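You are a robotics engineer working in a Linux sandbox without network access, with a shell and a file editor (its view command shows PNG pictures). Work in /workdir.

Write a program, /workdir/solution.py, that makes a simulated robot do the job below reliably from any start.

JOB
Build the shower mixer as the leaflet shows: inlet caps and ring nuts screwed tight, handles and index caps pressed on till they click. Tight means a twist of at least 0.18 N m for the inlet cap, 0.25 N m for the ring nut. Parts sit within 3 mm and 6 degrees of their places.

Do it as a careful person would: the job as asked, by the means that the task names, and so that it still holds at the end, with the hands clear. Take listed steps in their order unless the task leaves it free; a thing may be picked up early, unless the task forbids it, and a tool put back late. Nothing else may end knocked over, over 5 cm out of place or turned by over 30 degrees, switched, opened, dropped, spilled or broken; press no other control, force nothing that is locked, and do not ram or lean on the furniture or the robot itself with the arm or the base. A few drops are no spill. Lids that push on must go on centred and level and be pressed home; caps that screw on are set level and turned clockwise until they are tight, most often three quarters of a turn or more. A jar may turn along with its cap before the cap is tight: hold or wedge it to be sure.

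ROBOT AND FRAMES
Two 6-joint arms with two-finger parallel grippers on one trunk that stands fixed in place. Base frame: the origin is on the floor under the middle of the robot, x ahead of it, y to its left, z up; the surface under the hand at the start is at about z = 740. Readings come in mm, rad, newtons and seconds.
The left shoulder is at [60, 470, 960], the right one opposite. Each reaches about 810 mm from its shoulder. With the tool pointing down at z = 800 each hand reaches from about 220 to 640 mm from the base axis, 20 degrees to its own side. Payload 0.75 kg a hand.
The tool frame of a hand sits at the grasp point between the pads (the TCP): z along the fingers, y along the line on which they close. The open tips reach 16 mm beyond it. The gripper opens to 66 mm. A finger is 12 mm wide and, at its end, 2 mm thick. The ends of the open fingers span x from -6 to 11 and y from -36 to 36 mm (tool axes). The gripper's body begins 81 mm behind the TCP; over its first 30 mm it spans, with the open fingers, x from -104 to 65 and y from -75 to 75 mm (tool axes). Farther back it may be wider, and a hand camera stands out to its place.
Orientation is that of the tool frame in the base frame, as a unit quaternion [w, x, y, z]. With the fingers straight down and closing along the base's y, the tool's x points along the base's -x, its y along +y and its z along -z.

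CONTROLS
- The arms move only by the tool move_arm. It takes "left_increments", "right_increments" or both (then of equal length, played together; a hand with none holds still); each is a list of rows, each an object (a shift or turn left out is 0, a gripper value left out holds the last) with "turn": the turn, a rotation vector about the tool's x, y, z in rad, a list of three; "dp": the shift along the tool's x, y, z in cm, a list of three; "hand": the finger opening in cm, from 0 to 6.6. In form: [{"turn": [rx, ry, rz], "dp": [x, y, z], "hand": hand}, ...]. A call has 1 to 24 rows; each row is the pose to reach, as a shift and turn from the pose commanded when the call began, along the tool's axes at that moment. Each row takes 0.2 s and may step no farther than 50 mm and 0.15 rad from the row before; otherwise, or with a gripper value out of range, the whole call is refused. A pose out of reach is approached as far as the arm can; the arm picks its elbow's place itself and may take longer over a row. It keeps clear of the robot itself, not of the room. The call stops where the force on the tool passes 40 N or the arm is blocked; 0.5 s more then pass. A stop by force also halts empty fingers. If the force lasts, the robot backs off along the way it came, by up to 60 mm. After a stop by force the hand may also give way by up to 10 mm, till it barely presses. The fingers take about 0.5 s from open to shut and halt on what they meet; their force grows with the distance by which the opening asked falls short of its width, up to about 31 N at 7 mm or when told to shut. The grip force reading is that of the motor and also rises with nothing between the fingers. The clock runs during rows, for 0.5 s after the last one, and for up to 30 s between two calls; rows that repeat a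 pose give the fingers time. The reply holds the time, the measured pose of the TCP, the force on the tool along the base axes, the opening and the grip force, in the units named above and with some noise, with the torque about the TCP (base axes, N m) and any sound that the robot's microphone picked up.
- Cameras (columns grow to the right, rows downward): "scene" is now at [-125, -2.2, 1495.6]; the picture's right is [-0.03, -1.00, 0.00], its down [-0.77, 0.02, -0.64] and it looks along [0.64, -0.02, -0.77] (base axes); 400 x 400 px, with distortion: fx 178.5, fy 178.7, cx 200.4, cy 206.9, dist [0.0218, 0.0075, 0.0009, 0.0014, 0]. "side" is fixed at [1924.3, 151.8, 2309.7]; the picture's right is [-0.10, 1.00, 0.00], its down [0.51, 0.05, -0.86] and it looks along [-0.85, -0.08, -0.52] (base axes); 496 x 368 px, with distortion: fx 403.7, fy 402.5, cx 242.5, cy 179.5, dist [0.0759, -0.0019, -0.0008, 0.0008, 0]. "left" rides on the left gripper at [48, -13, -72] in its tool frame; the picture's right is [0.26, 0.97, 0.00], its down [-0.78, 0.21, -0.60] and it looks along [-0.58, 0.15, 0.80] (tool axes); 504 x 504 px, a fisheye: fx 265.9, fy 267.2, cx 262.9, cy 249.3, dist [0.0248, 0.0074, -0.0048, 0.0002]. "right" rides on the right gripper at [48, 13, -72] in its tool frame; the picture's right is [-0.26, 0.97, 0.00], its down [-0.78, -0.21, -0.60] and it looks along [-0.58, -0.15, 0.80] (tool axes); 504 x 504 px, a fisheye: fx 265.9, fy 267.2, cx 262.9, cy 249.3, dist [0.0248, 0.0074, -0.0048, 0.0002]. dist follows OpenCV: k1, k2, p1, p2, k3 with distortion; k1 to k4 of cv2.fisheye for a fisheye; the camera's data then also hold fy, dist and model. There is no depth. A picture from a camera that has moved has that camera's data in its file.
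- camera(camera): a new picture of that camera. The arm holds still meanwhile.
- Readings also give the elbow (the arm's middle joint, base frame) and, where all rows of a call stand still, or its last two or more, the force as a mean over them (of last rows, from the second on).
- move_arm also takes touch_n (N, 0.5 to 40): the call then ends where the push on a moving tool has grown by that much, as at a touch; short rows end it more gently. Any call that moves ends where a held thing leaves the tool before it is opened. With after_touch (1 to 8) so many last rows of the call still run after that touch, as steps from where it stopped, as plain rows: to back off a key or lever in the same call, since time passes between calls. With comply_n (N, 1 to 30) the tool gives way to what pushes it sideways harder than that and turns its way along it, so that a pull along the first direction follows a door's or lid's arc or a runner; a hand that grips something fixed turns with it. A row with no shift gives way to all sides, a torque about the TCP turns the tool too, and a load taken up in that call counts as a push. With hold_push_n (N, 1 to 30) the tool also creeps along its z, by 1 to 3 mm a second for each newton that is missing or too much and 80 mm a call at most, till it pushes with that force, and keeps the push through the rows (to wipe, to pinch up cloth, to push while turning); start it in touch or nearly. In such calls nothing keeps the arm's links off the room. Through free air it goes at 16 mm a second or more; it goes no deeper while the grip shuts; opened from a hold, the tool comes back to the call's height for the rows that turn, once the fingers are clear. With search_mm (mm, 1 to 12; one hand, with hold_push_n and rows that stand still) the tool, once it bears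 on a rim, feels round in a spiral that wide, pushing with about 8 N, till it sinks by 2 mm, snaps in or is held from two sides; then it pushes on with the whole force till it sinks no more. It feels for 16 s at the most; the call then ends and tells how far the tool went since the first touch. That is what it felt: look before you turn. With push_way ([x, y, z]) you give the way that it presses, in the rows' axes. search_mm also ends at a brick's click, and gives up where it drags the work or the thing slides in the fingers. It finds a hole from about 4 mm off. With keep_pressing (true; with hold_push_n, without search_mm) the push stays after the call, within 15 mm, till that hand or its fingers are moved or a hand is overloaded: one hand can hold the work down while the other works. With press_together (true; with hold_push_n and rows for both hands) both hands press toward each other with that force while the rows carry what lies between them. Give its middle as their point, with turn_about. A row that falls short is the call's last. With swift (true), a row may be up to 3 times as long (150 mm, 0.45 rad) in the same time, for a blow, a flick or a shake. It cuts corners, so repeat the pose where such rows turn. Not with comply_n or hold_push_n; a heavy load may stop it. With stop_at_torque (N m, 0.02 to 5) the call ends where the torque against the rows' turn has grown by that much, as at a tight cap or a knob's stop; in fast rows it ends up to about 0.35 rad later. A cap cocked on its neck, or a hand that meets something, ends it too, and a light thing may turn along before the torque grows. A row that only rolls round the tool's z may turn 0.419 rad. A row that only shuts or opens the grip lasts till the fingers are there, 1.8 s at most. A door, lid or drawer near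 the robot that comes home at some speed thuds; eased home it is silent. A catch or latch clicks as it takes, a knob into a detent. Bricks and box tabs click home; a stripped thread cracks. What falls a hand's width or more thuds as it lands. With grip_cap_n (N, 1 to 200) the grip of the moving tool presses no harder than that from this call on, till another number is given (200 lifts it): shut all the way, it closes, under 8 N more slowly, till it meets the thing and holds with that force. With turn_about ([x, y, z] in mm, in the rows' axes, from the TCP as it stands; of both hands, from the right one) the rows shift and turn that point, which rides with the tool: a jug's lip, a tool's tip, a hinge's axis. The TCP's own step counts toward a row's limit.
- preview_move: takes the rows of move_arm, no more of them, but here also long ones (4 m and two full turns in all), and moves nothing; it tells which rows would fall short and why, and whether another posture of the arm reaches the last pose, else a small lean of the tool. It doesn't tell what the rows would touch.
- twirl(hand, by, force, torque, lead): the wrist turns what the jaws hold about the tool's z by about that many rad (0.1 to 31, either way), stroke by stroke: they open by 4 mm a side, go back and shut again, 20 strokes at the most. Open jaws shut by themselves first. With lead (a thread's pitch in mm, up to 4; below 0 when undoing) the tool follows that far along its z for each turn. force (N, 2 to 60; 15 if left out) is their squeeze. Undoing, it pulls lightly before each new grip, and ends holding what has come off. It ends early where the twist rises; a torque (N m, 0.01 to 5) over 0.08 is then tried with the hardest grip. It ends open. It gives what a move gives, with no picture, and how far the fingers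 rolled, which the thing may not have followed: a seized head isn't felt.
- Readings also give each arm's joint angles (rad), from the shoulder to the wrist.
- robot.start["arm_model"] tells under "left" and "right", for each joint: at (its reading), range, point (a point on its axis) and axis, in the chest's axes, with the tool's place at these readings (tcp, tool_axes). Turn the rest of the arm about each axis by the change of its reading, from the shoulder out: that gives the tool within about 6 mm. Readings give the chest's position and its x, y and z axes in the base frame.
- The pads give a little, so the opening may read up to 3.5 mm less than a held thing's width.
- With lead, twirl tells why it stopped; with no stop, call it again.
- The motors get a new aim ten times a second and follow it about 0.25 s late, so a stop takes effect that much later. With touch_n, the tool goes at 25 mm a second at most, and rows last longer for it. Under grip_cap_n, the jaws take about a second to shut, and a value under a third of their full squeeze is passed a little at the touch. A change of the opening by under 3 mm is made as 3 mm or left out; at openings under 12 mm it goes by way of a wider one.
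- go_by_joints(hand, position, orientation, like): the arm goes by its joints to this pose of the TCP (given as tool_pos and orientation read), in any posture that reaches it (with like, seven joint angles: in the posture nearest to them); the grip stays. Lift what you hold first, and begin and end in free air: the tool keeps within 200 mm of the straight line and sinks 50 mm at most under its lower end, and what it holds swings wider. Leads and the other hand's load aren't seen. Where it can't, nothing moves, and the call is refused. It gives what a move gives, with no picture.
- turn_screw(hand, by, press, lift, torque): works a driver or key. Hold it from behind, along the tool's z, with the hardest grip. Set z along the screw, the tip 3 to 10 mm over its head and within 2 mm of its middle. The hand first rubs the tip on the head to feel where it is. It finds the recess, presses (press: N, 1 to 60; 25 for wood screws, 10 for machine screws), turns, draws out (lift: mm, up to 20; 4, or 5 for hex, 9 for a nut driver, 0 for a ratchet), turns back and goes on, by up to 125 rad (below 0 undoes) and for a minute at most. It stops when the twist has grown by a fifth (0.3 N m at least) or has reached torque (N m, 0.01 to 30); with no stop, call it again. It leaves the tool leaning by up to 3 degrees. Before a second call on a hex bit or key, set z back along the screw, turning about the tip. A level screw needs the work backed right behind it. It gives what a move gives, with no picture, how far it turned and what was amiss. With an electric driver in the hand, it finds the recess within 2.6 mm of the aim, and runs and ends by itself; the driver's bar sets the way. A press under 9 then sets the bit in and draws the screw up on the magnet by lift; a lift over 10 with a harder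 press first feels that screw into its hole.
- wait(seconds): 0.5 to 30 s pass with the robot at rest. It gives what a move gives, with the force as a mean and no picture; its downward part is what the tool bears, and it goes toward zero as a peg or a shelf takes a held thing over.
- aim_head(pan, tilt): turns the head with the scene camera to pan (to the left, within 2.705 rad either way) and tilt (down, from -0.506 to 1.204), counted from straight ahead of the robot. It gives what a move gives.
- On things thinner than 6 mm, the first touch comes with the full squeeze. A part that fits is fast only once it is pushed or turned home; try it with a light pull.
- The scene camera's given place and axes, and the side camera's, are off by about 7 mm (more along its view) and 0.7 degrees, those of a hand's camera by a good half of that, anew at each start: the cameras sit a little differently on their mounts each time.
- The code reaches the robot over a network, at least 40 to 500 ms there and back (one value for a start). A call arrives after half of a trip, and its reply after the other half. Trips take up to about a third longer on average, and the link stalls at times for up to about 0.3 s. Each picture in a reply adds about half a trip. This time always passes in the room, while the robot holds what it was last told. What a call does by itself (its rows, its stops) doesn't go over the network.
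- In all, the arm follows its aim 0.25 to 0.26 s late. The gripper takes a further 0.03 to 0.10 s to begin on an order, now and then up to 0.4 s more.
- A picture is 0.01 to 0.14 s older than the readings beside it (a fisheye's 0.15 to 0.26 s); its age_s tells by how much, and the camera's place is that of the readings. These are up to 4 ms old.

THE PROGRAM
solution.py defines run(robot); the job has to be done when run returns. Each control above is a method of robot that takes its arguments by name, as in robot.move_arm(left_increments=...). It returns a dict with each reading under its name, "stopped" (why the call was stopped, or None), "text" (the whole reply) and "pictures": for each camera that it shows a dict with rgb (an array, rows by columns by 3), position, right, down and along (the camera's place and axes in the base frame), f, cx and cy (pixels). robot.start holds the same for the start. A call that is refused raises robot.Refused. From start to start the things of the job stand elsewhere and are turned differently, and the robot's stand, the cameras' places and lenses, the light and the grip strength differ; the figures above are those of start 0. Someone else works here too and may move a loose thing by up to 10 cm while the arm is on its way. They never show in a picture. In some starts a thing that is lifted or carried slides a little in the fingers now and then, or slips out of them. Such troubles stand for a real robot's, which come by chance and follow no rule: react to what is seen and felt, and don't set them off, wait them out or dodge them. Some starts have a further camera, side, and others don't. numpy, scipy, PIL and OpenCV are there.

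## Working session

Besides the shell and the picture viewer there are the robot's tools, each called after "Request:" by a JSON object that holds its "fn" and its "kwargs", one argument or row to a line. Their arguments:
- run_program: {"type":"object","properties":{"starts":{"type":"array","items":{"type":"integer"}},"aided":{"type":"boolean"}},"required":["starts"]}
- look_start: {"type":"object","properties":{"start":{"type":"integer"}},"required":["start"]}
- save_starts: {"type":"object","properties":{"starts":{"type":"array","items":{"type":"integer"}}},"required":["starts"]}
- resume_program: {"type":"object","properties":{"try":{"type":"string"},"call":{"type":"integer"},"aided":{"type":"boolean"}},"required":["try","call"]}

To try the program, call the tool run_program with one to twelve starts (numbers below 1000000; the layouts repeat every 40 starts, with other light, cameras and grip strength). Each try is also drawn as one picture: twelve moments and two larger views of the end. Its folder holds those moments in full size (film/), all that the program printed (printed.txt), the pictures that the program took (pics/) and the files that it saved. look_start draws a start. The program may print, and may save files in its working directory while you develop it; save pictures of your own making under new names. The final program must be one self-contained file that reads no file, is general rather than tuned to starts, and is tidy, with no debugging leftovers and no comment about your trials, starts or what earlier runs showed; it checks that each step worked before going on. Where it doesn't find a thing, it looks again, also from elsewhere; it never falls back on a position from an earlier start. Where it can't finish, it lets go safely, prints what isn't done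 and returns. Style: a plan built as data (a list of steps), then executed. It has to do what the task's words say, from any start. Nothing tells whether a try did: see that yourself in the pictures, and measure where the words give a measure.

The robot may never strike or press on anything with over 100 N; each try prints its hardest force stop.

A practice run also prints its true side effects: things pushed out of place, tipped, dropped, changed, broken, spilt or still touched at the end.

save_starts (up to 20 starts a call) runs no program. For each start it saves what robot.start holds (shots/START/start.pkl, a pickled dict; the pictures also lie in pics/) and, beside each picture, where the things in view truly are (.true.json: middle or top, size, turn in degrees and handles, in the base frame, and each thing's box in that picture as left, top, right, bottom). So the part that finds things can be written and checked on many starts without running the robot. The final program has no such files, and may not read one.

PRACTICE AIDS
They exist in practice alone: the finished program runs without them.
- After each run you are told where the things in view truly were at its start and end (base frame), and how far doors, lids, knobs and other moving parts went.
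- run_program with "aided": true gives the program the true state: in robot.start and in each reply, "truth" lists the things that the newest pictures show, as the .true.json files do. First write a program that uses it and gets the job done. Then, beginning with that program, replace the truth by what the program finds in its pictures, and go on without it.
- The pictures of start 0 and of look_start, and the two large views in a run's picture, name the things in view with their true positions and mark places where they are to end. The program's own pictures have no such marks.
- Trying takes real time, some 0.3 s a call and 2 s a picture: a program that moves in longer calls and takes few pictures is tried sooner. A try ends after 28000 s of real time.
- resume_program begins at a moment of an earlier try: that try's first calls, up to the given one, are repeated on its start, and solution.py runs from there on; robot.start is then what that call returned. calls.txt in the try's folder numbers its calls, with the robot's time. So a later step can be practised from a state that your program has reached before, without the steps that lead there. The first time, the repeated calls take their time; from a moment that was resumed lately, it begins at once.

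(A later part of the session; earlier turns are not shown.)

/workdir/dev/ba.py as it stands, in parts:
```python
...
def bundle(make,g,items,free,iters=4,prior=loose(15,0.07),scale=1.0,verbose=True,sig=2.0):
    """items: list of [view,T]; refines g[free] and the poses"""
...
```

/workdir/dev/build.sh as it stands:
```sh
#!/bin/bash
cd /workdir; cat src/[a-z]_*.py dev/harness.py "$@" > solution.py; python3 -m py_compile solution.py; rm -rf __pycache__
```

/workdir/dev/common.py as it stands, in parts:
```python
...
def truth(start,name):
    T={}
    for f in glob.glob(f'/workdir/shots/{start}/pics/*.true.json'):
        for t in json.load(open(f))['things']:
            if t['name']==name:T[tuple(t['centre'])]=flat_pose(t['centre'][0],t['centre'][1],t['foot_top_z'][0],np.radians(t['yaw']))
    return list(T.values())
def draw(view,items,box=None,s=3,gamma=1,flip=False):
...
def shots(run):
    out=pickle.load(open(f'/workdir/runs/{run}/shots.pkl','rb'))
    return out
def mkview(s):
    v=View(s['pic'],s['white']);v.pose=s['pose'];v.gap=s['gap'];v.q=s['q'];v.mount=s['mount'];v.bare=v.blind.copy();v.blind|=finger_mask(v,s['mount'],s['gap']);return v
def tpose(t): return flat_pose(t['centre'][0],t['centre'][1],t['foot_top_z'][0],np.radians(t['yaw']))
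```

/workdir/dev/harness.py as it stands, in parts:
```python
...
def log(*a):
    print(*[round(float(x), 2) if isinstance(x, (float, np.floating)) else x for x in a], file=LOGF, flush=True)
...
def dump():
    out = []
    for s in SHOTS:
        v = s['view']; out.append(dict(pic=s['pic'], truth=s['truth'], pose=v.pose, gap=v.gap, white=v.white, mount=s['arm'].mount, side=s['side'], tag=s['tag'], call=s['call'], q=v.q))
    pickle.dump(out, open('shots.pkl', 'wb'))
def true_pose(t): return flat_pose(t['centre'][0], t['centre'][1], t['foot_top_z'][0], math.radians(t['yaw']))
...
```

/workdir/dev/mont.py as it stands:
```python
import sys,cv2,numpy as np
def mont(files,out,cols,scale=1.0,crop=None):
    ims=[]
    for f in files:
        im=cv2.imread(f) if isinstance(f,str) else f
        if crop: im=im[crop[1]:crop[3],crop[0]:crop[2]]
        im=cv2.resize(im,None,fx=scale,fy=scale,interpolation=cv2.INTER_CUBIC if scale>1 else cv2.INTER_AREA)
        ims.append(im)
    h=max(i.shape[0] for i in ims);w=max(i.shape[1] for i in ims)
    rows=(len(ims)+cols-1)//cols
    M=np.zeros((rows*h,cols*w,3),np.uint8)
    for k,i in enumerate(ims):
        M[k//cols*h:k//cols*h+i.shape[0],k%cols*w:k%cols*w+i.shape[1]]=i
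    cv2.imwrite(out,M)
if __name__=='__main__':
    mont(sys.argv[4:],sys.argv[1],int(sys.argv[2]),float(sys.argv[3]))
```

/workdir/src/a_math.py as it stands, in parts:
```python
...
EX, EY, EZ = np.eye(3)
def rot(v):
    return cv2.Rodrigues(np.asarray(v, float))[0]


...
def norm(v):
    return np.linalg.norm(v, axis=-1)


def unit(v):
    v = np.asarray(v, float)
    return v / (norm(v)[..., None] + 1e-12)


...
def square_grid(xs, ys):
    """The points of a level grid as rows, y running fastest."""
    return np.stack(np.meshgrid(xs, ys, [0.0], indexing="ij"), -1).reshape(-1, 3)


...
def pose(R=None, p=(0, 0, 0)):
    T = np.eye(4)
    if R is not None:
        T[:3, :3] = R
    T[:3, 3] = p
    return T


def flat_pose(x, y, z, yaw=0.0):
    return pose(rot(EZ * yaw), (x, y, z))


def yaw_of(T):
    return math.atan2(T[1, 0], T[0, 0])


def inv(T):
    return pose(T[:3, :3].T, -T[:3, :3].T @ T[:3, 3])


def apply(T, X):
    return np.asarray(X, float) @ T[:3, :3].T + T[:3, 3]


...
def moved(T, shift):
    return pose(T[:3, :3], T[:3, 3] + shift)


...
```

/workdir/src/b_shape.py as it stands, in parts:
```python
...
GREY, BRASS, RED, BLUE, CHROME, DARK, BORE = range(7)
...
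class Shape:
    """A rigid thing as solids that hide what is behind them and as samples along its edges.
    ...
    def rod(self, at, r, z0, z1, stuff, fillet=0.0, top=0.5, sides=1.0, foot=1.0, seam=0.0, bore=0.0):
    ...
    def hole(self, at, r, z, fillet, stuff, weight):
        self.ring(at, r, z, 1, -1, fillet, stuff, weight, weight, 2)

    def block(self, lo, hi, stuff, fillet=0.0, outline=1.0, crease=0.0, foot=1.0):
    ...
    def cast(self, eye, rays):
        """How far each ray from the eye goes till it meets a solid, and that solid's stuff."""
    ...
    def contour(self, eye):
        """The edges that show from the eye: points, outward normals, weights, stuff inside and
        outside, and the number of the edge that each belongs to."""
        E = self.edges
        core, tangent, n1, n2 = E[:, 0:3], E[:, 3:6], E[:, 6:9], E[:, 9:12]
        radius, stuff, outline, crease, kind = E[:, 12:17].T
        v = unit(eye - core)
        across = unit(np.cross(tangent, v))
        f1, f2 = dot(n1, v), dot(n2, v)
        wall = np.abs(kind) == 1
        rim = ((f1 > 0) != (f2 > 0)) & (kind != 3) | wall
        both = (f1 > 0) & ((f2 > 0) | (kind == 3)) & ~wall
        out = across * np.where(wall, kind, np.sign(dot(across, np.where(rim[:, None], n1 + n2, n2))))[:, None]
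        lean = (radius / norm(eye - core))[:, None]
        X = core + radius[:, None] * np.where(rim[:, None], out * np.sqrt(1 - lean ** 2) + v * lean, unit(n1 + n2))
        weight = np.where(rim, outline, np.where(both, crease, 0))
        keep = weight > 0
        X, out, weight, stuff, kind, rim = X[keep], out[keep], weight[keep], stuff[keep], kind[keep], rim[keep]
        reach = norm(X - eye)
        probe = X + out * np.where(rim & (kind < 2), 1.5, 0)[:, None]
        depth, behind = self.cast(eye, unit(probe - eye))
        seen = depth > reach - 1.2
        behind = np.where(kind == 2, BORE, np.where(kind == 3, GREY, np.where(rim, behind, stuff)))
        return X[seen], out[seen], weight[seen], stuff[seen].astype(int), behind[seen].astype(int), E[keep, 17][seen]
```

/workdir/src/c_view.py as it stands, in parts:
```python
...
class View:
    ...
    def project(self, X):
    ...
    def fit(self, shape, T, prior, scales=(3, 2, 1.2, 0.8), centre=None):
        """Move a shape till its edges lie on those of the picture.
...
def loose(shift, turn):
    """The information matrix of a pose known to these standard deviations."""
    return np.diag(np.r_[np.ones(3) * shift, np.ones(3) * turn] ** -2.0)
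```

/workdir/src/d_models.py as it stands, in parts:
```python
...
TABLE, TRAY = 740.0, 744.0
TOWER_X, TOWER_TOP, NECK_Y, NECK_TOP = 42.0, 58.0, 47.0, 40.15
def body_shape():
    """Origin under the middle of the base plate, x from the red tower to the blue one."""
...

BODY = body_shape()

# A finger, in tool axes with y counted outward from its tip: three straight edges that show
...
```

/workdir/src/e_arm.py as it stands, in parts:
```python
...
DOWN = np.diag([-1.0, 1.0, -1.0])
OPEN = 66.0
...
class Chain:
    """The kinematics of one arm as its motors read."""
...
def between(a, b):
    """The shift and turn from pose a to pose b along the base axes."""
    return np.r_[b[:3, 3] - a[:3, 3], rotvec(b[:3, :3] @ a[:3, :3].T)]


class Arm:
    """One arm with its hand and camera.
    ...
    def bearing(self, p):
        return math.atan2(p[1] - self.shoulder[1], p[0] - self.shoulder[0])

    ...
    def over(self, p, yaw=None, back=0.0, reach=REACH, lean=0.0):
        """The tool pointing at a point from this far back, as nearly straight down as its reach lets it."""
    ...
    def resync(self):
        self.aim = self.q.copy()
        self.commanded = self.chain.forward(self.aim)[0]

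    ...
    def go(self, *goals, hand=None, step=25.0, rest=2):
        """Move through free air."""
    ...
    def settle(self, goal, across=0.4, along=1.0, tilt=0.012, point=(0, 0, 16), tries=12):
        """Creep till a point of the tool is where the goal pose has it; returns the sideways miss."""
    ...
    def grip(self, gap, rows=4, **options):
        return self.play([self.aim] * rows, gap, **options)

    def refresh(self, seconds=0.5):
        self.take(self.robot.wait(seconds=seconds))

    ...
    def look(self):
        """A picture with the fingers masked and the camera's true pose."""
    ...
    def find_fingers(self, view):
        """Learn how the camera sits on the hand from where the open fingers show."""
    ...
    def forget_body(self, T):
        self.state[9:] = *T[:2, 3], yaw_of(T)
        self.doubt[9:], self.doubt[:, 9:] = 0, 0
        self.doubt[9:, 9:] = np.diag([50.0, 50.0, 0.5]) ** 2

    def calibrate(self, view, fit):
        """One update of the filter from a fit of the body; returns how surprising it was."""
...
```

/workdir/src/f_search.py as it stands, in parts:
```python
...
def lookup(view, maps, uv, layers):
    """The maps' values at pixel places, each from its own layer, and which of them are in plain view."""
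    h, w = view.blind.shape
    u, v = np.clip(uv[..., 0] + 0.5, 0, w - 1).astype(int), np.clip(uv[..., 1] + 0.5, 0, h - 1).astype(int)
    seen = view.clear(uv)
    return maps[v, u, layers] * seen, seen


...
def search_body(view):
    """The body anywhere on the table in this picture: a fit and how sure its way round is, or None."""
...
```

View /workdir/dev/m.png

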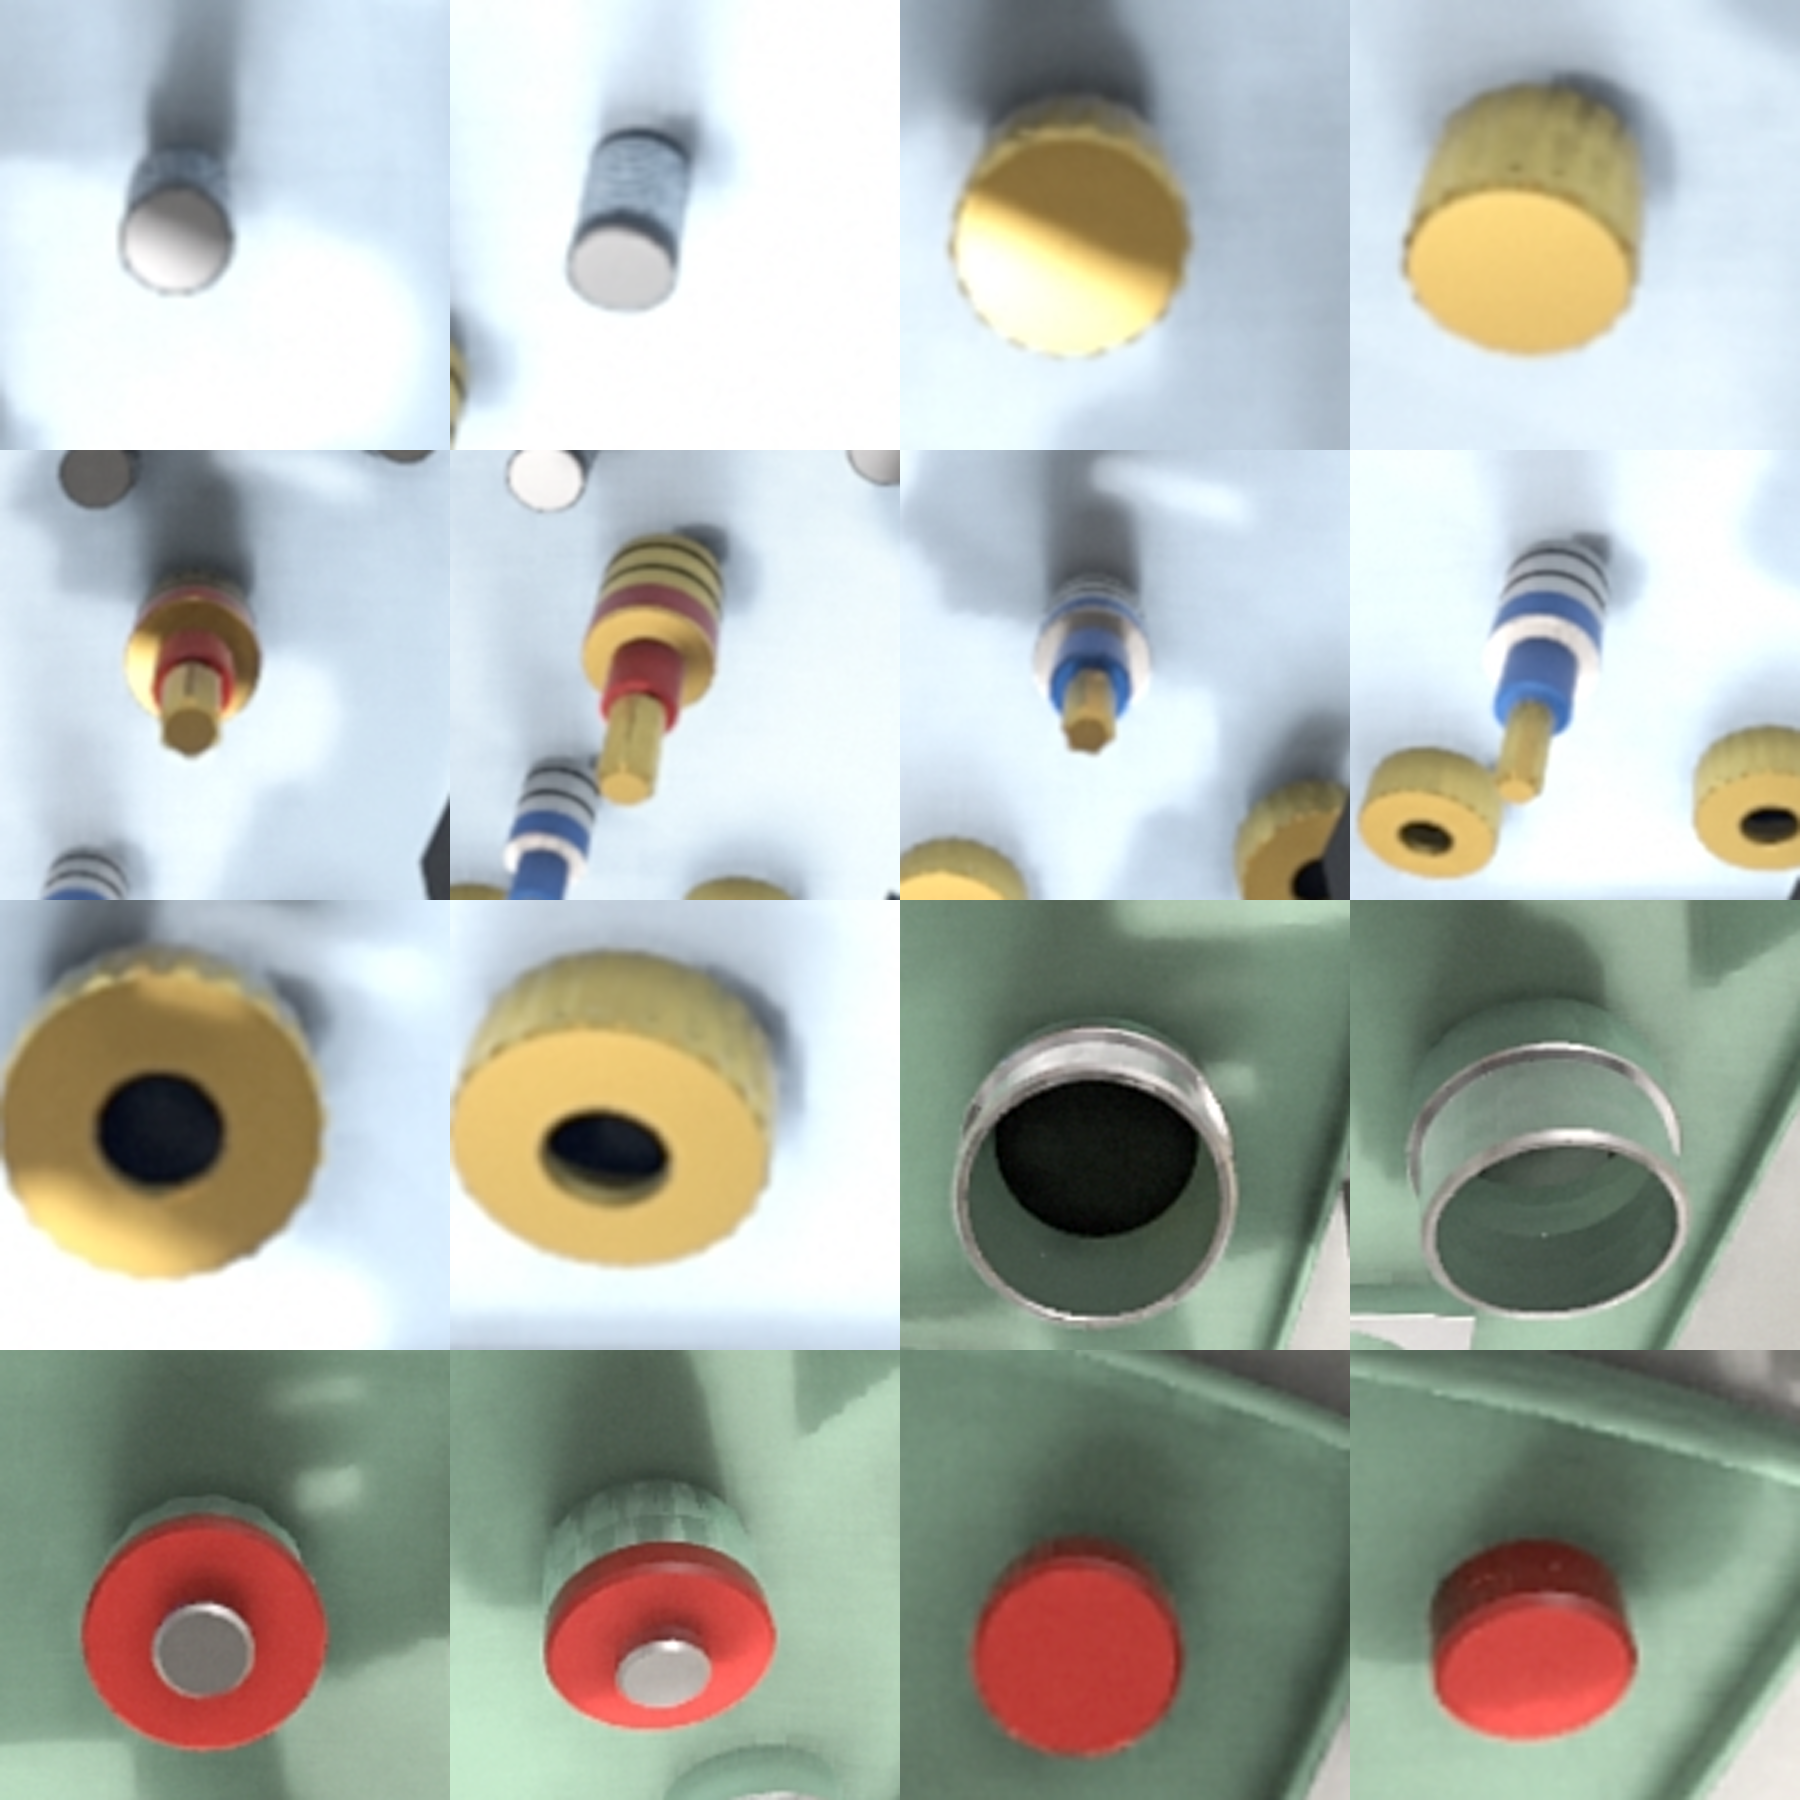

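```bash
cd /workdir && cat >> src/f_search.py <<'E'


def pattern(view, shape, T, most=90):
    """What a shape at a pose should look like: edge points with their directions and weights, and
    pairs of points across its edges of which the first should have a colour and the second should not."""
    eye = apply(inv(T), view.pose[:3, 3])
    X, out, weight, _, _, _ = shape.contour(eye)
    some = np.unique(np.linspace(0, len(X) - 1, most).astype(int))
    X, out, weight = X[some], out[some], weight[some]
    to_camera = inv(view.pose) @ T
    n = view.project(apply(to_camera, X + 0.1 * out)) - view.project(apply(to_camera, X))
    layer = np.rint(np.arctan2(n[:, 1], n[:, 0]) * 8 / math.pi).astype(int) % 8
    first, second = np.vstack([X - 2 * out, X + 2 * out]), np.vstack([X + 2 * out, X - 2 * out])
    stuff, other = (shape.cast(eye, unit(P - eye))[1] for P in (first, second))
    pair = np.isin(stuff, (BRASS, RED, BLUE)) & (stuff != other)
    return X, layer, weight, first[pair], second[pair], stuff[pair]


def scan(view, shape, T, shifts):
    """How well a shape matches the picture at these shifts from a pose, and how much of it is in view."""
    X, layer, weight, first, second, stuff = pattern(view, shape, T)
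    to_camera = inv(view.pose)
    shifts = (shifts @ to_camera[:3, :3].T)[:, None].astype(np.float32)

    def at(points):
        return view.project(apply(to_camera @ T, points).astype(np.float32) + shifts)

    value, seen = lookup(view, view.edges, at(X), layer)
    share = seen @ weight / weight.sum()
    score = value @ weight / weight.sum() / np.maximum(share, 0.6)
    if len(stuff) > 8:
        (inside, seen), (outside, also) = (lookup(view, view.tints, at(P), stuff) for P in (first, second))
        both = seen & also
        score = (score + ((inside - outside) * both).sum(1) / np.maximum(both.sum(1), 0.6 * len(stuff))) / 2
    return score, share
E
cat > dev/partm.py <<'E'
def m_strainer(g):
    s=Shape();s.rod((0,0),g['r'],0,g['h'],GREY,0.2,top=1.0);return s
def m_cap(g):
    s=Shape();s.rod((0,0),g['r'],0,g['h'],BRASS,0.4,top=0.4);return s
def m_cart(tint,metal):
    def m(g):
        s=Shape();o=(0,0)
        s.rod(o,g['r'],0,g['z1'],metal,0,top=0.6)
        s.rod(o,g['r'],g['z1'],g['z2']-0.1,tint,0,top=0,foot=0)
        s.rod(o,g['r'],g['z2']-0.1,g['z2'],metal,0,top=0.6,foot=0)
        s.rod(o,g['rc'],g['z2'],g['z3'],tint,0.3,top=0.2,foot=1)
        s.rod(o,g['rs'],g['z3'],g['h'],BRASS,0.3,top=0.3,foot=0.7)
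        return s
    return m
def m_nut(g):
    s=Shape();s.rod((0,0),g['r'],0,g['h'],BRASS,0.4,top=0.4);s.hole((0,0),g['ri'],g['h'],0.2,BRASS,1.0);return s
def m_sleeve(g):
    s=Shape();o=(0,0)
    s.rod(o,g['r'],0,g['z1'],CHROME,0.4,top=1.0,sides=0.3,foot=0.3)
    s.rod(o,g['r2'],g['z1'],g['h'],CHROME,0.4,top=1.0,sides=0.3,foot=0,seam=0.6);s.hole(o,g['ri'],g['h'],0.3,CHROME,1.0);return s
def m_handle(tint):
    def m(g):
        s=Shape();o=(0,0)
        s.rod(o,g['r0'],0,g['z1'],CHROME,0,top=0,sides=0.3,foot=0.3)
        s.rod(o,g['r'],g['z1'],g['z2'],tint,1.0,top=0.1)
        s.rod(o,g['rb'],g['z2'],g['h'],CHROME,0.5,top=0.3,sides=0.3,foot=0.3);return s
    return m
def m_index(tint):
    def m(g):
        s=Shape();s.rod((0,0),g['r'],0,g['h'],tint,1.0,top=0.2);return s
    return m
def m_plate(g):
    s=Shape();s.block((-g['x'],-g['y'],0),(g['x'],g['y'],g['h']),CHROME,0,1.0,1.0,0.2)
    for w in(-1,1):s.hole((w*g['d'],0),g['ri'],g['h'],0,CHROME,1.0)
    return s
cg=dict(z1=18,z2=26,rc=6.5,z3=43,rs=4,h=61);hg=dict(r0=19.6,z1=19,r=20,z2=24,rb=7.5,h=31)
PM={'mesh strainer':(m_strainer,dict(r=6.5,h=22)),'inlet cap':(m_cap,dict(r=13.8,h=21)),
'red cartridge':(m_cart(RED,BRASS),dict(cg,r=12.5)),'blue cartridge':(m_cart(BLUE,GREY),dict(cg,r=10.5)),
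'ring nut':(m_nut,dict(r=19.4,h=16,ri=7.3)),'chrome sleeve':(m_sleeve,dict(r=25,z1=18,r2=22.3,h=36,ri=20.5)),
'red handle':(m_handle(RED),hg),'blue handle':(m_handle(BLUE),hg),'red index cap':(m_index(RED),dict(r=12,h=11)),'blue index cap':(m_index(BLUE),dict(r=12,h=11)),
'cover plate':(m_plate,dict(x=76,y=29,h=10,d=42,ri=22.5))}
E
cat > dev/p1.py <<'E'
from common import *
from ba import bundle
exec(open('partm.py').read())
S=[s for r in('008_start0','008_start16','008_start8') for s in shots(r) if s['tag'] not in('','cal','drag','over')]
V=[mkview(s) for s in S];ims=[];OUT={}
for n in sys.argv[1:] or PM:
    make,g=PM[n];sh=make(g);items=[]
    for s,v in zip(S,V):
        for t in s['truth']:
            if t['name']!=n:continue
            T=tpose(t);T[2,3]=744
            if norm(T[:3,3]-v.pose[:3,3])>215:continue
            G=square_grid(*[np.arange(-30,30,1.5)]*2);best=(-1,)
            for a in ((-.04,-.02,0,.02,.04) if n=='cover plate' else (0,)):
                Ta=T@flat_pose(0,0,0,a);sc,share=scan(v,sh,Ta,G);k=sc.argmax();best=max(best,(sc[k],share[k],moved(Ta,G[k])),key=lambda b:b[0])
            if best[1]<0.7 or best[0]<0.35:continue
            pr=loose([5,5,.25],[.002,.002,.05 if n=='cover plate' else .001])
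            f=v.fit(sh,inv(v.pose)@best[2],pr,(2,1.5,1));items.append([v,f.pose,pr])
    print(n,len(items))
    g=bundle(make,g,items,list(g),iters=6,verbose=False,scale=1.2,sig=3);OUT[n]=g;print('   ',g)
    items.sort(key=lambda i:norm(i[1][:3,3]));sh=make(g)
    ims+=[draw(i[0],[(sh,i[1])],'auto',300) for i in(items[0],items[len(items)//3],items[len(items)//2])]
mont(ims,'m.png',6)
E
cd dev; time python3 p1.py
```

```text
mesh strainer 53
sd {'r': 0.02, 'h': 0.14}
    {'r': 6.51, 'h': 21.67}
inlet cap 33
sd {'r': 0.03, 'h': 0.16}
    {'r': 13.78, 'h': 19.59}
red cartridge 28
sd {'z1': 0.21, 'z2': 0.17, 'rc': 0.03, 'z3': 0.19, 'rs': 0.03, 'h': 0.16, 'r': 0.03}
    {'z1': 19.54, 'z2': 27.72, 'rc': 6.97, 'z3': 42.12, 'rs': 4.8, 'h': 59.35, 'r': 12.63}
blue cartridge 26
sd {'z1': 0.25, 'z2': 0.21, 'rc': 0.04, 'z3': 0.21, 'rs': 0.03, 'h': 0.18, 'r': 0.04}
    {'z1': 18.82, 'z2': 27.1, 'rc': 6.9, 'z3': 41.76, 'rs': 3.8, 'h': 58.62, 'r': 10.84}
ring nut 21
sd {'r': 0.04, 'h': 0.16, 'ri': 0.05}
    {'r': 19.15, 'h': 15.57, 'ri': 7.52}
chrome sleeve 24
sd {'r': 0.07, 'z1': 0.23, 'r2': 0.05, 'h': 0.19, 'ri': 0.08}
    {'r': 24.65, 'z1': 15.91, 'r2': 21.92, 'h': 35.1, 'ri': 21.99}
red handle 25
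sd {'r0': 0.11, 'z1': 0.28, 'r': 0.05, 'z2': 0.25, 'rb': 0.05, 'h': 0.25}
    {'r0': 20.18, 'z1': 18.27, 'r': 20.06, 'z2': 24.91, 'rb': 7.97, 'h': 29.54}
blue handle 24
sd {'r0': 0.11, 'z1': 0.29, 'r': 0.05, 'z2': 0.25, 'rb': 0.06, 'h': 0.25}
    {'r0': 20.12, 'z1': 18.36, 'r': 19.93, 'z2': 25.2, 'rb': 7.9, 'h': 29.69}
red index cap 22
sd {'r': 0.05, 'h': 0.2}
    {'r': 11.98, 'h': 10.33}
blue index cap 17
sd {'r': 0.05, 'h': 0.27}
    {'r': 11.9, 'h': 10.56}
cover plate 9
sd {'x': 0.2, 'y': 0.08, 'h': 0.27, 'd': 0.18, 'ri': 0.13}
    {'x': 76.4, 'y': 29.29, 'h': 9.39, 'd': 42.28, 'ri': 23.48}
real	0m39.640s
user	0m37.501s
sys	0m2.187s
```

View /workdir/dev/m.png

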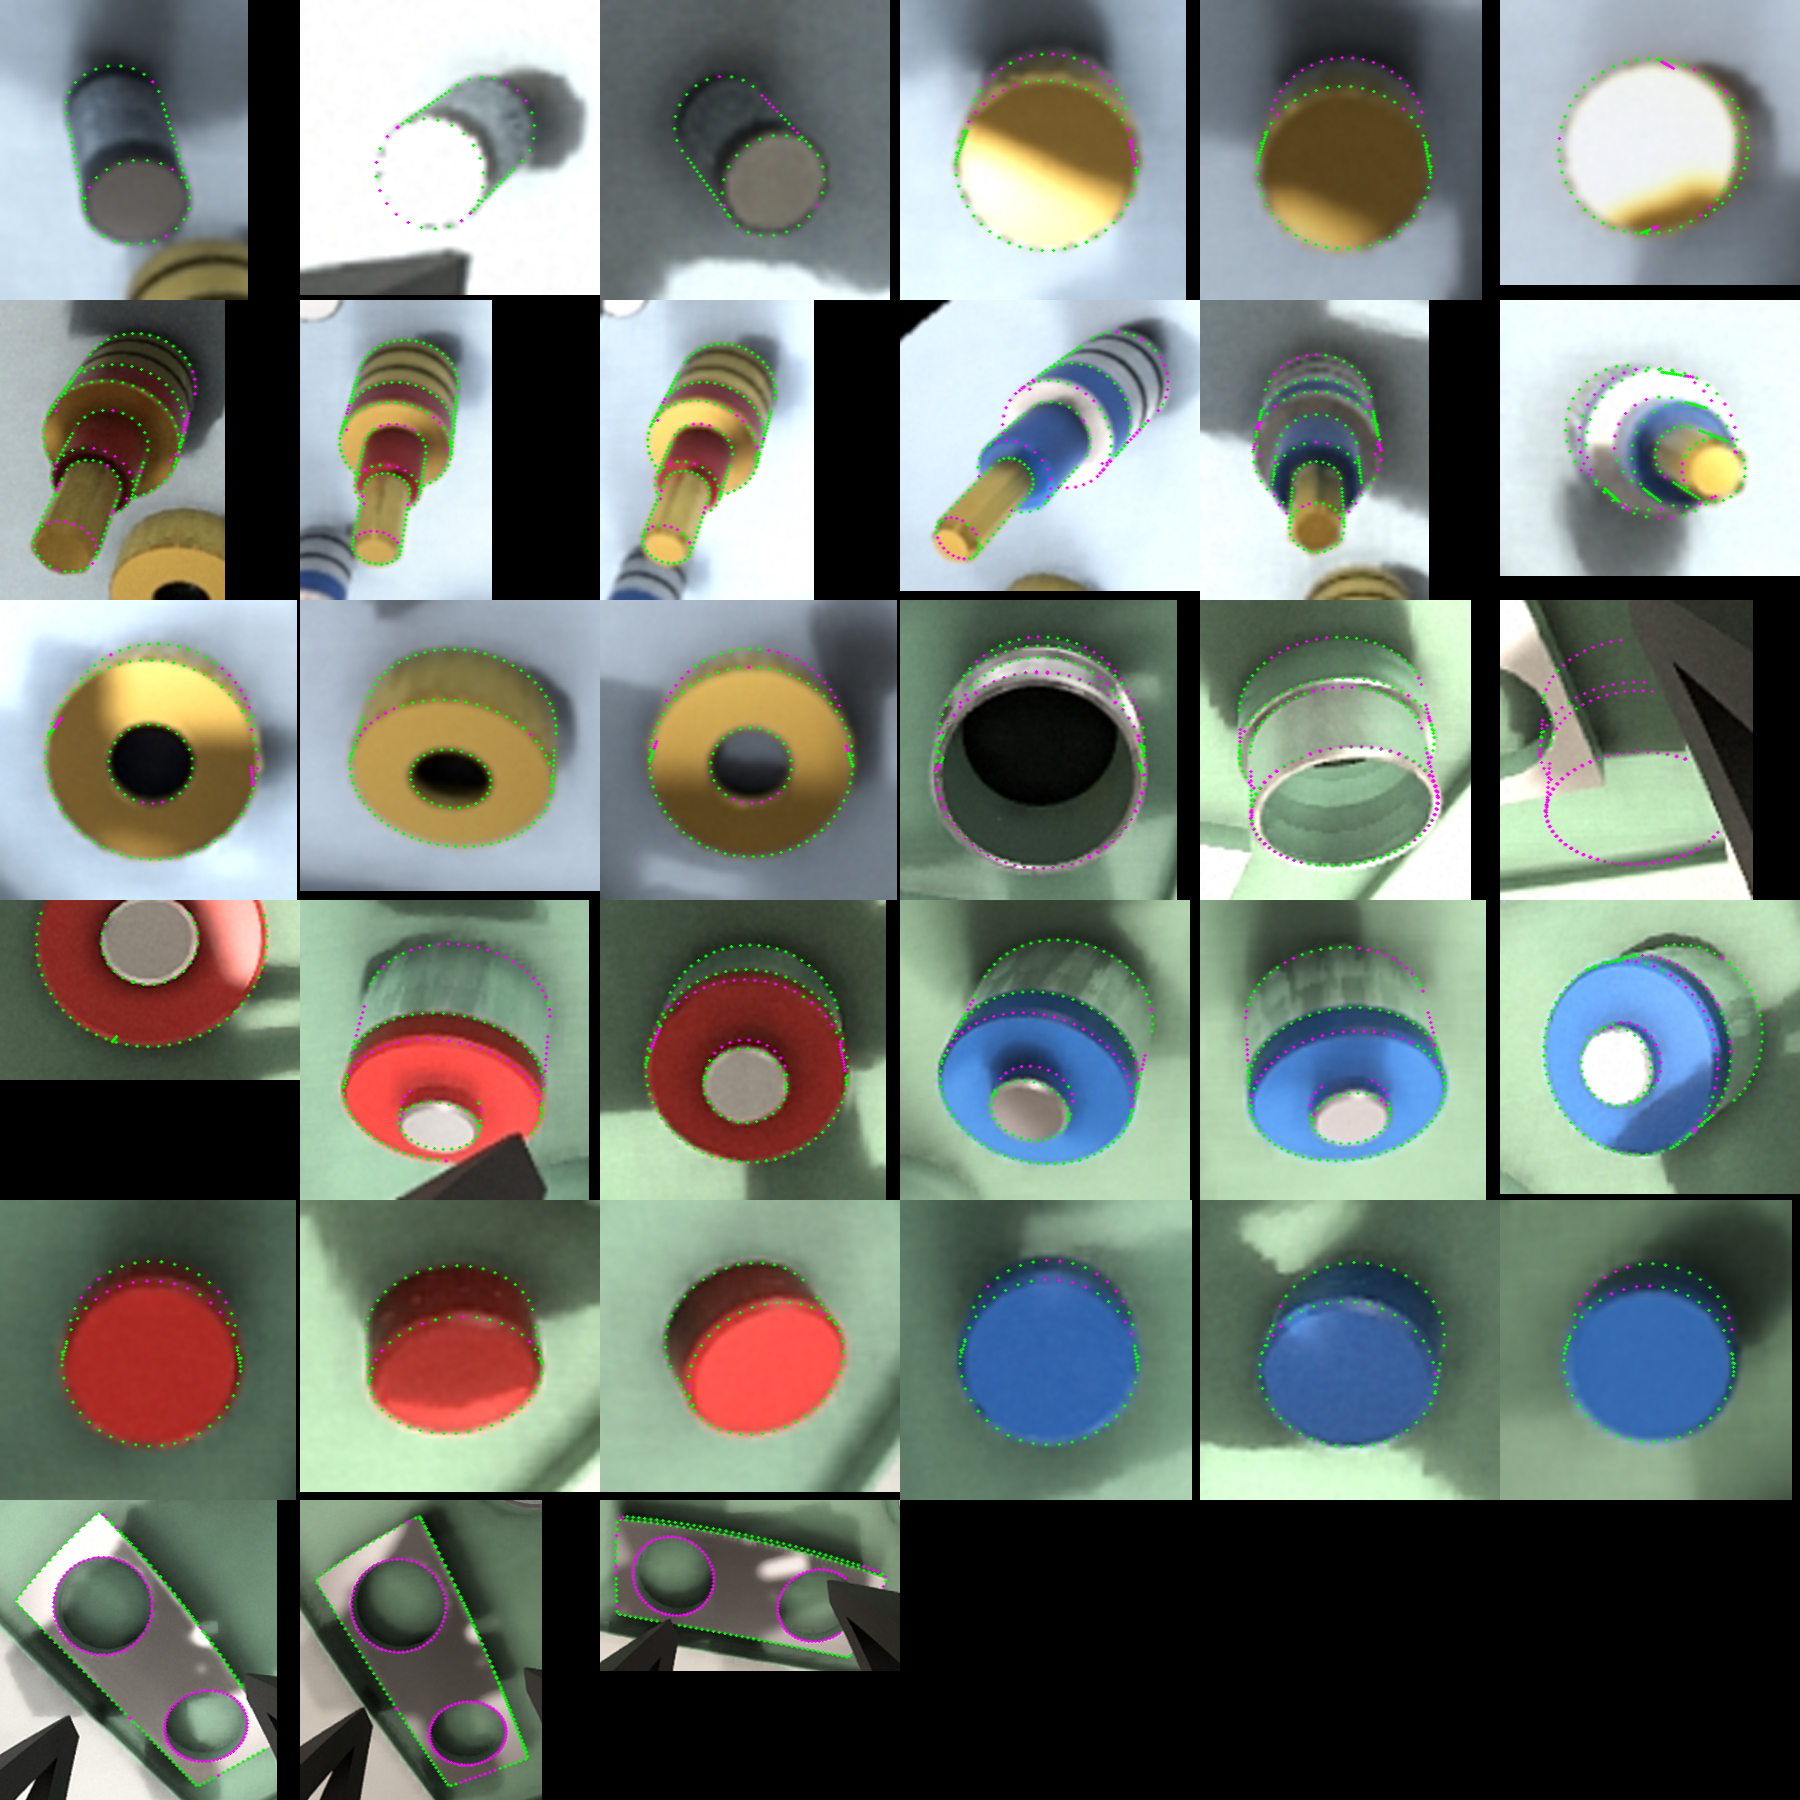

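```bash
cd /workdir && python3 - <<'E'
s=open('src/b_shape.py').read()
s=s.replace("behind = np.where(kind == 2, BORE, np.where(kind == 3, GREY, np.where(rim, behind, stuff)))","behind = np.where(kind < 2, np.where(rim, behind, stuff), np.where((kind == 2) & (stuff == BRASS), BORE, GREY))")
open('src/b_shape.py','w').write(s)
s=open('dev/p1.py').read()
s=s.replace("if best[1]<0.7 or best[0]<0.35:continue","if best[1]<0.8 or best[0]<0.42:continue").replace("'auto',300","'auto',400").replace("mont(ims,'m.png',6)","mont(ims,'m.png',3)")
open('dev/p1.py','w').write(s)
s=open('dev/partm.py').read()
s=s.replace("dict(r=25,z1=18,r2=22.3,h=36,ri=20.5)","dict(r=24.7,z1=16,r2=22.7,h=35.5,ri=20.9)")
open('dev/partm.py','w').write(s)
E
cd dev; python3 p1.py 'chrome sleeve' 'cover plate'; python3 - <<'E'
from common import *
D={}
for s in shots('008_start16'):
    for t in s['truth']:D[t['name']]=(t['size'],t['foot_top_z'],t['centre'][2])
for k in D:print(k,D[k])
E
```

```text
chrome sleeve 17
sd {'r': 0.08, 'z1': 0.3, 'r2': 0.06, 'h': 0.25, 'ri': 0.05}
    {'r': 24.97, 'z1': 16.03, 'r2': 22.55, 'h': 35.85, 'ri': 20.22}
cover plate 9
sd {'x': 0.19, 'y': 0.08, 'h': 0.26, 'd': 0.11, 'ri': 0.06}
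    {'x': 76.32, 'y': 29.24, 'h': 9.36, 'd': 42.3, 'ri': 23.36}
mixer body ([176.0, 154.0, 58.0], [740.0, 798.0], 769.0)
mesh strainer ([13.0, 13.0, 22.0], [744.0, 766.0], 755.0)
red cartridge ([25.0, 25.0, 61.0], [744.0, 805.0], 774.0)
chrome sleeve ([50.0, 50.0, 36.0], [744.0, 780.0], 762.0)
blue cartridge ([21.0, 21.0, 61.0], [744.0, 805.0], 774.0)
cover plate ([152.0, 58.0, 10.0], [744.0, 754.0], 749.0)
inlet cap ([28.0, 28.0, 21.0], [744.0, 765.0], 754.0)
ring nut ([39.0, 39.0, 16.0], [744.0, 760.0], 752.0)
red handle ([40.0, 40.0, 31.0], [744.0, 775.0], 759.0)
red index cap ([24.0, 24.0, 11.0], [744.0, 755.0], 749.0)
blue handle ([40.0, 40.0, 31.0], [744.0, 775.0], 759.0)
blue index cap ([24.0, 24.0, 11.0], [744.0, 755.0], 749.0)
trim tray ([260.0, 270.0, 13.0], [740.0, 753.0], 746.0)
cartridge tray ([260.0, 270.0, 13.0], [740.0, 753.0], 746.0)
mixer leaflet ([420.0, 193.0, 265.0], [740.0, 1005.0], 873.0)
```

View /workdir/dev/m.png

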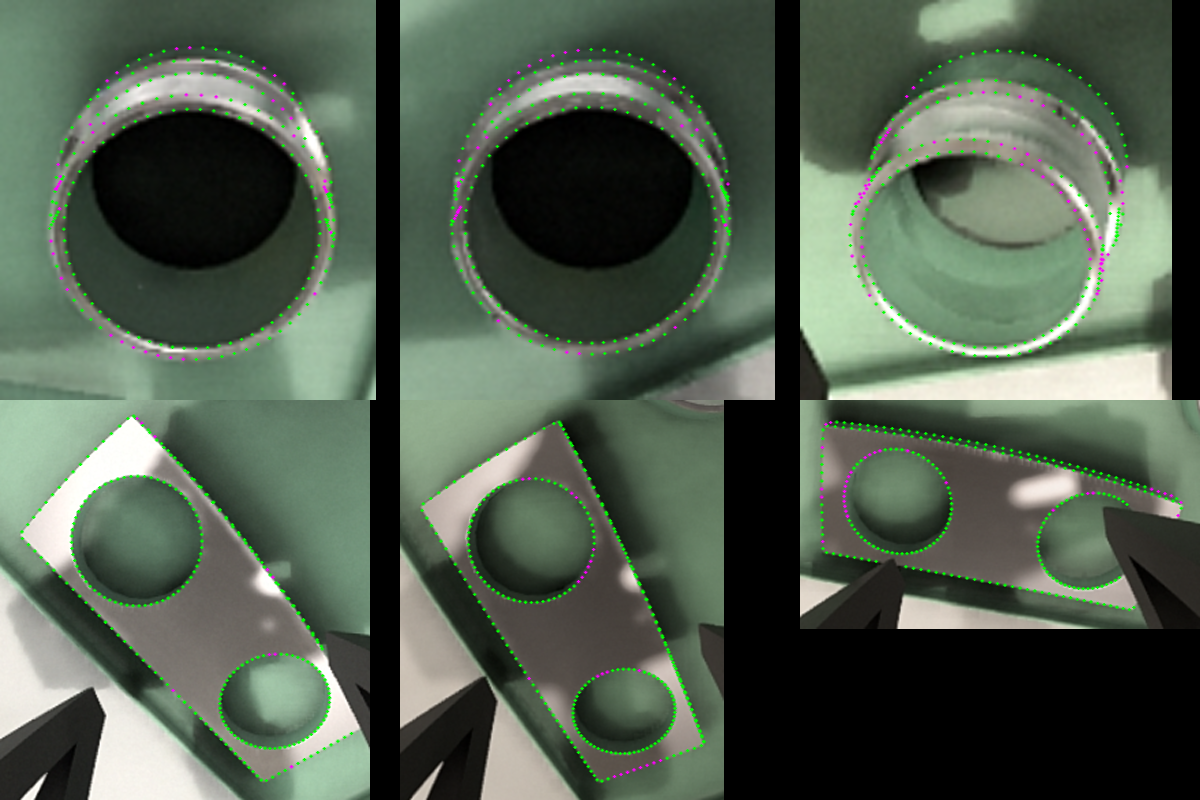

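```bash
cd /workdir && python3 - <<'E'
s=open('src/d_models.py').read()
s=s.replace('''BODY = body_shape()
''','''def turned(*rods, hole=None):
    """A round part, origin under its foot: rods as (radius, top, stuff, options) from the foot up."""
    s, z = Shape(), 0.0
    for radius, top, stuff, options in rods:
        s.rod((0, 0), radius, z, top, stuff, **options)
        z = top
    if hole:
        s.hole((0, 0), hole, z, 0.2, rods[-1][2], 1.0)
    return s


def cartridge_shape(radius, spindle, metal, colour):
    return turned((radius, 20, metal, dict(top=0.6)), (radius, 28.1, colour, dict(top=0, foot=0)),
                  (radius, 28.2, metal, dict(top=0.6, foot=0)), (6.95, 42.8, colour, dict(fillet=0.3, top=0.2)),
                  (spindle, 60.3, BRASS, dict(fillet=0.3, top=0.3, foot=0.7)))


def handle_shape(colour):
    return turned((20, 18.6, CHROME, dict(top=0, sides=0.3, foot=0.3)), (20, 25.4, colour, dict(fillet=1, top=0.1)),
                  (8, 30.3, CHROME, dict(fillet=0.5, top=0.3, sides=0.3, foot=0.1)))


def plate_shape():
    s = Shape()
    s.block((-76, -29, 0), (76, 29, 10), CHROME, 0, 1.0, 1.0, 0.2)
    for way in (-1, 1):
        s.hole((way * TOWER_X, 0), 23.2, 10, 0, CHROME, 1.0)
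    return s


# width is where the fingers hold the part, with their tips at the height hold above its foot.
Kind = namedtuple("Kind", "shape radius height width hold")
BODY = body_shape()
KINDS = {
    "mesh strainer": Kind(turned((6.5, 22, GREY, dict(fillet=0.2, top=1))), 6.5, 22, 13, 14),
    "inlet cap": Kind(turned((13.8, 20.2, BRASS, dict(fillet=0.4, top=0.4))), 14, 20.2, 27.6, 7),
    "red cartridge": Kind(cartridge_shape(12.5, 4.8, BRASS, RED), 12.5, 60.3, 14, 32),
    "blue cartridge": Kind(cartridge_shape(10.6, 3.8, GREY, BLUE), 10.6, 60.3, 14, 32),
    "ring nut": Kind(turned((19.2, 15.8, BRASS, dict(fillet=0.4, top=0.4)), hole=7.5), 19.5, 15.8, 38.4, 4),
    "chrome sleeve": Kind(turned((25, 16, CHROME, dict(fillet=0.4, top=1, sides=0.3, foot=0.3)),
                                 (22.5, 36, CHROME, dict(fillet=0.4, top=1, sides=0.3, foot=0, seam=0.6)), hole=20.2),
                          25, 36, 45, 21),
    "cover plate": Kind(plate_shape(), 81, 10, 58, 2.5),
    "red handle": Kind(handle_shape(RED), 20, 30.3, 40, 10),
    "blue handle": Kind(handle_shape(BLUE), 20, 30.3, 40, 10),
    "red index cap": Kind(turned((12, 10.6, RED, dict(fillet=1, top=0.2))), 12, 10.6, 24, 3),
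    "blue index cap": Kind(turned((12, 10.6, BLUE, dict(fillet=1, top=0.2))), 12, 10.6, 24, 3),
}
''')
open('src/d_models.py','w').write(s)
E
cat > dev/xlib.py <<'E'
PAD=np.array([3.1,0,16.])
def home(A): return pose(DOWN,(300,A.way*340,960))
def upright(W,z=None,about=(0,0,0)):
    T=flat_pose(0,0,0,yaw_of(W));T[:3,3]=apply(W,about)-T[:3,:3]@about
    if z is not None:T[2,3]=z
    return T
class X:
    def __init__(s,robot):
        s.robot=robot
        if 'arm_model' in robot.start and robot.start['clock']<0.1:
            s.L,s.R=Arm(robot,'left'),Arm(robot,'right');s.d={}
        else:
            D=pickle.load(open(RESUME,'rb'));s.d=D['d'];robot.truth=D['truth'];robot.n=D['n']
            for k in 'LR':
                A=Arm.__new__(Arm);A.__dict__.update(D[k]);A.robot=robot;c=Chain.__new__(Chain);c.__dict__.update(A.chain);A.chain=c;setattr(s,k,A)
    def ckpt(s,name):
        s.L.refresh()
        D=dict(d=s.d,truth=s.robot.truth,n=s.robot.n)
        for k in 'LR':
            a=dict(getattr(s,k).__dict__);a.pop('robot');a['chain']=a['chain'].__dict__;D[k]=a
        pickle.dump(D,open(f'ck_{name}.pkl','wb'));log('CHECKPOINT',name,s.robot.n)
    def tr(s,name,near=None):
        t=min(s.robot.truth[name],key=lambda t:0 if near is None else norm(np.array(t['centre'][:2])-near[:2]));return t
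    def rel(s,name,at):
        B=true_pose(s.tr('mixer body'));t=s.tr(name,apply(B,(*at,0)))
        return f"{name}: off {apply(inv(B),t['centre'])[:2]-at} z {np.array(t['foot_top_z'])-740} tilt {t['tilt']} yaw {t['yaw']} body {B[:2,3]} {math.degrees(yaw_of(B)):.0f}"
    def calib(s,A,W):
        A.forget_body(W)
        for yaw,back,lean,dx in((0,130,0,0),(1.1,120,0.0,10),(0.3,100,0.35,0),(-1.1,120,0.1,-10),(-0.3,90,0,0)):
            p=W[:3,3]+[dx,0,35]
            A.go(A.over(p,A.bearing(p)+yaw,back,570,lean));TAG[0]='cal';v=A.look()
            f=search_body(v);c=A.calibrate(v,f);W=upright(v.pose@f.pose,TABLE)
        log(A.side,'cal',f.support,c,W[:3,3],np.degrees(yaw_of(W)),np.degrees(A.state[:6]))
        s.d[A.side]=W;s.d['off'+A.side]=(W[:3,3]-true_pose(s.tr('mixer body'))[:3,3])*[1,1,0]
        return W
    def first(s,A):
        A.go(pose(rot(EZ*-A.way*0.6)@DOWN,(380,A.way*110,930)))
        v=A.look();A.find_fingers(v);f=search_body(v);return upright(v.pose@f.pose,TABLE)
    def drag(s,goal=np.array([350,20,TABLE])):
        for A in(s.L,s.R):A.go(home(A),hand=OPEN)
        W=s.first(s.L)
        _,side,w=min((norm(apply(W,(w*42,0,0))-A.shoulder),A.side,w) for A in(s.L,s.R) for w in(-1,1))
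        A=s.L if side=='left' else s.R
        if A is s.R:s.L.go(home(s.L));W=s.first(A)
        W=s.calib(A,W);TAG[0]='drag'
        for k in range(3):
            d=goal-W[:3,3]
            if norm(d)<15:break
            p=apply(W,(w*42,0,TOWER_TOP));G=A.over(p,None,0);rm=(16.3+(12.9 if w<0 else 10.95))/2
            side=min((-1,1),key=lambda e:abs(np.cross(p+e*rm*G[:3,1]-W[:3,3],d)[2]))
            G=pose(G[:3,:3],p+side*rm*G[:3,1]-EZ*9-G[:3,0]*[1,1,0]*4.5*math.hypot(*G[:2,2]))@pose(None,-PAD)
            A.go(moved(G,EZ*40),hand=22);v=A.look();f=search_body(v);W2=upright(v.pose@f.pose);G=moved(G,apply(W2,(w*42,0,TOWER_TOP))-p)
            A.go(moved(G,EZ*14));A.settle(moved(G,EZ*14),1,2,0.02,tries=5);A.go(G,step=6);A.look();log('in',between(A.tool,G)[:3])
            A.grip(0,6);log('grip',A.gap,A.force)
            try:
                for k in(0.5,1):
                    G2=moved(G,d*[k,k*k,0]);A.go(G2,step=10);A.look();log('drag',A.gap,A.force,between(A.tool,G2)[:3],s.tr('mixer body'))
            except Trouble as e:log(e)
            A.resync();A.aim=A.aim+A.trail.mean(0);A.grip(A.gap,2);A.grip(18);A.go(moved(A.tool,EZ*30),step=8);A.go(A.over(goal+EZ*35,None,130),hand=OPEN)
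            v=A.look();W=upright(v.pose@search_body(v).pose,TABLE);log('now',W[:3,3],s.tr('mixer body'))
        if A is s.R:s.calib(A,W);A.go(home(A));s.first(s.L)
        s.calib(s.L,W);s.L.go(home(s.L))
        if A is s.L:s.first(s.R);s.calib(s.R,W);s.R.go(home(s.R))
E
cat > dev/x3.py <<'E'
def main(robot):
    x=X(robot);x.drag();x.ckpt('dragged')
E
dev/build.sh dev/xlib.py dev/x3.py
```

```text
(no output)
```

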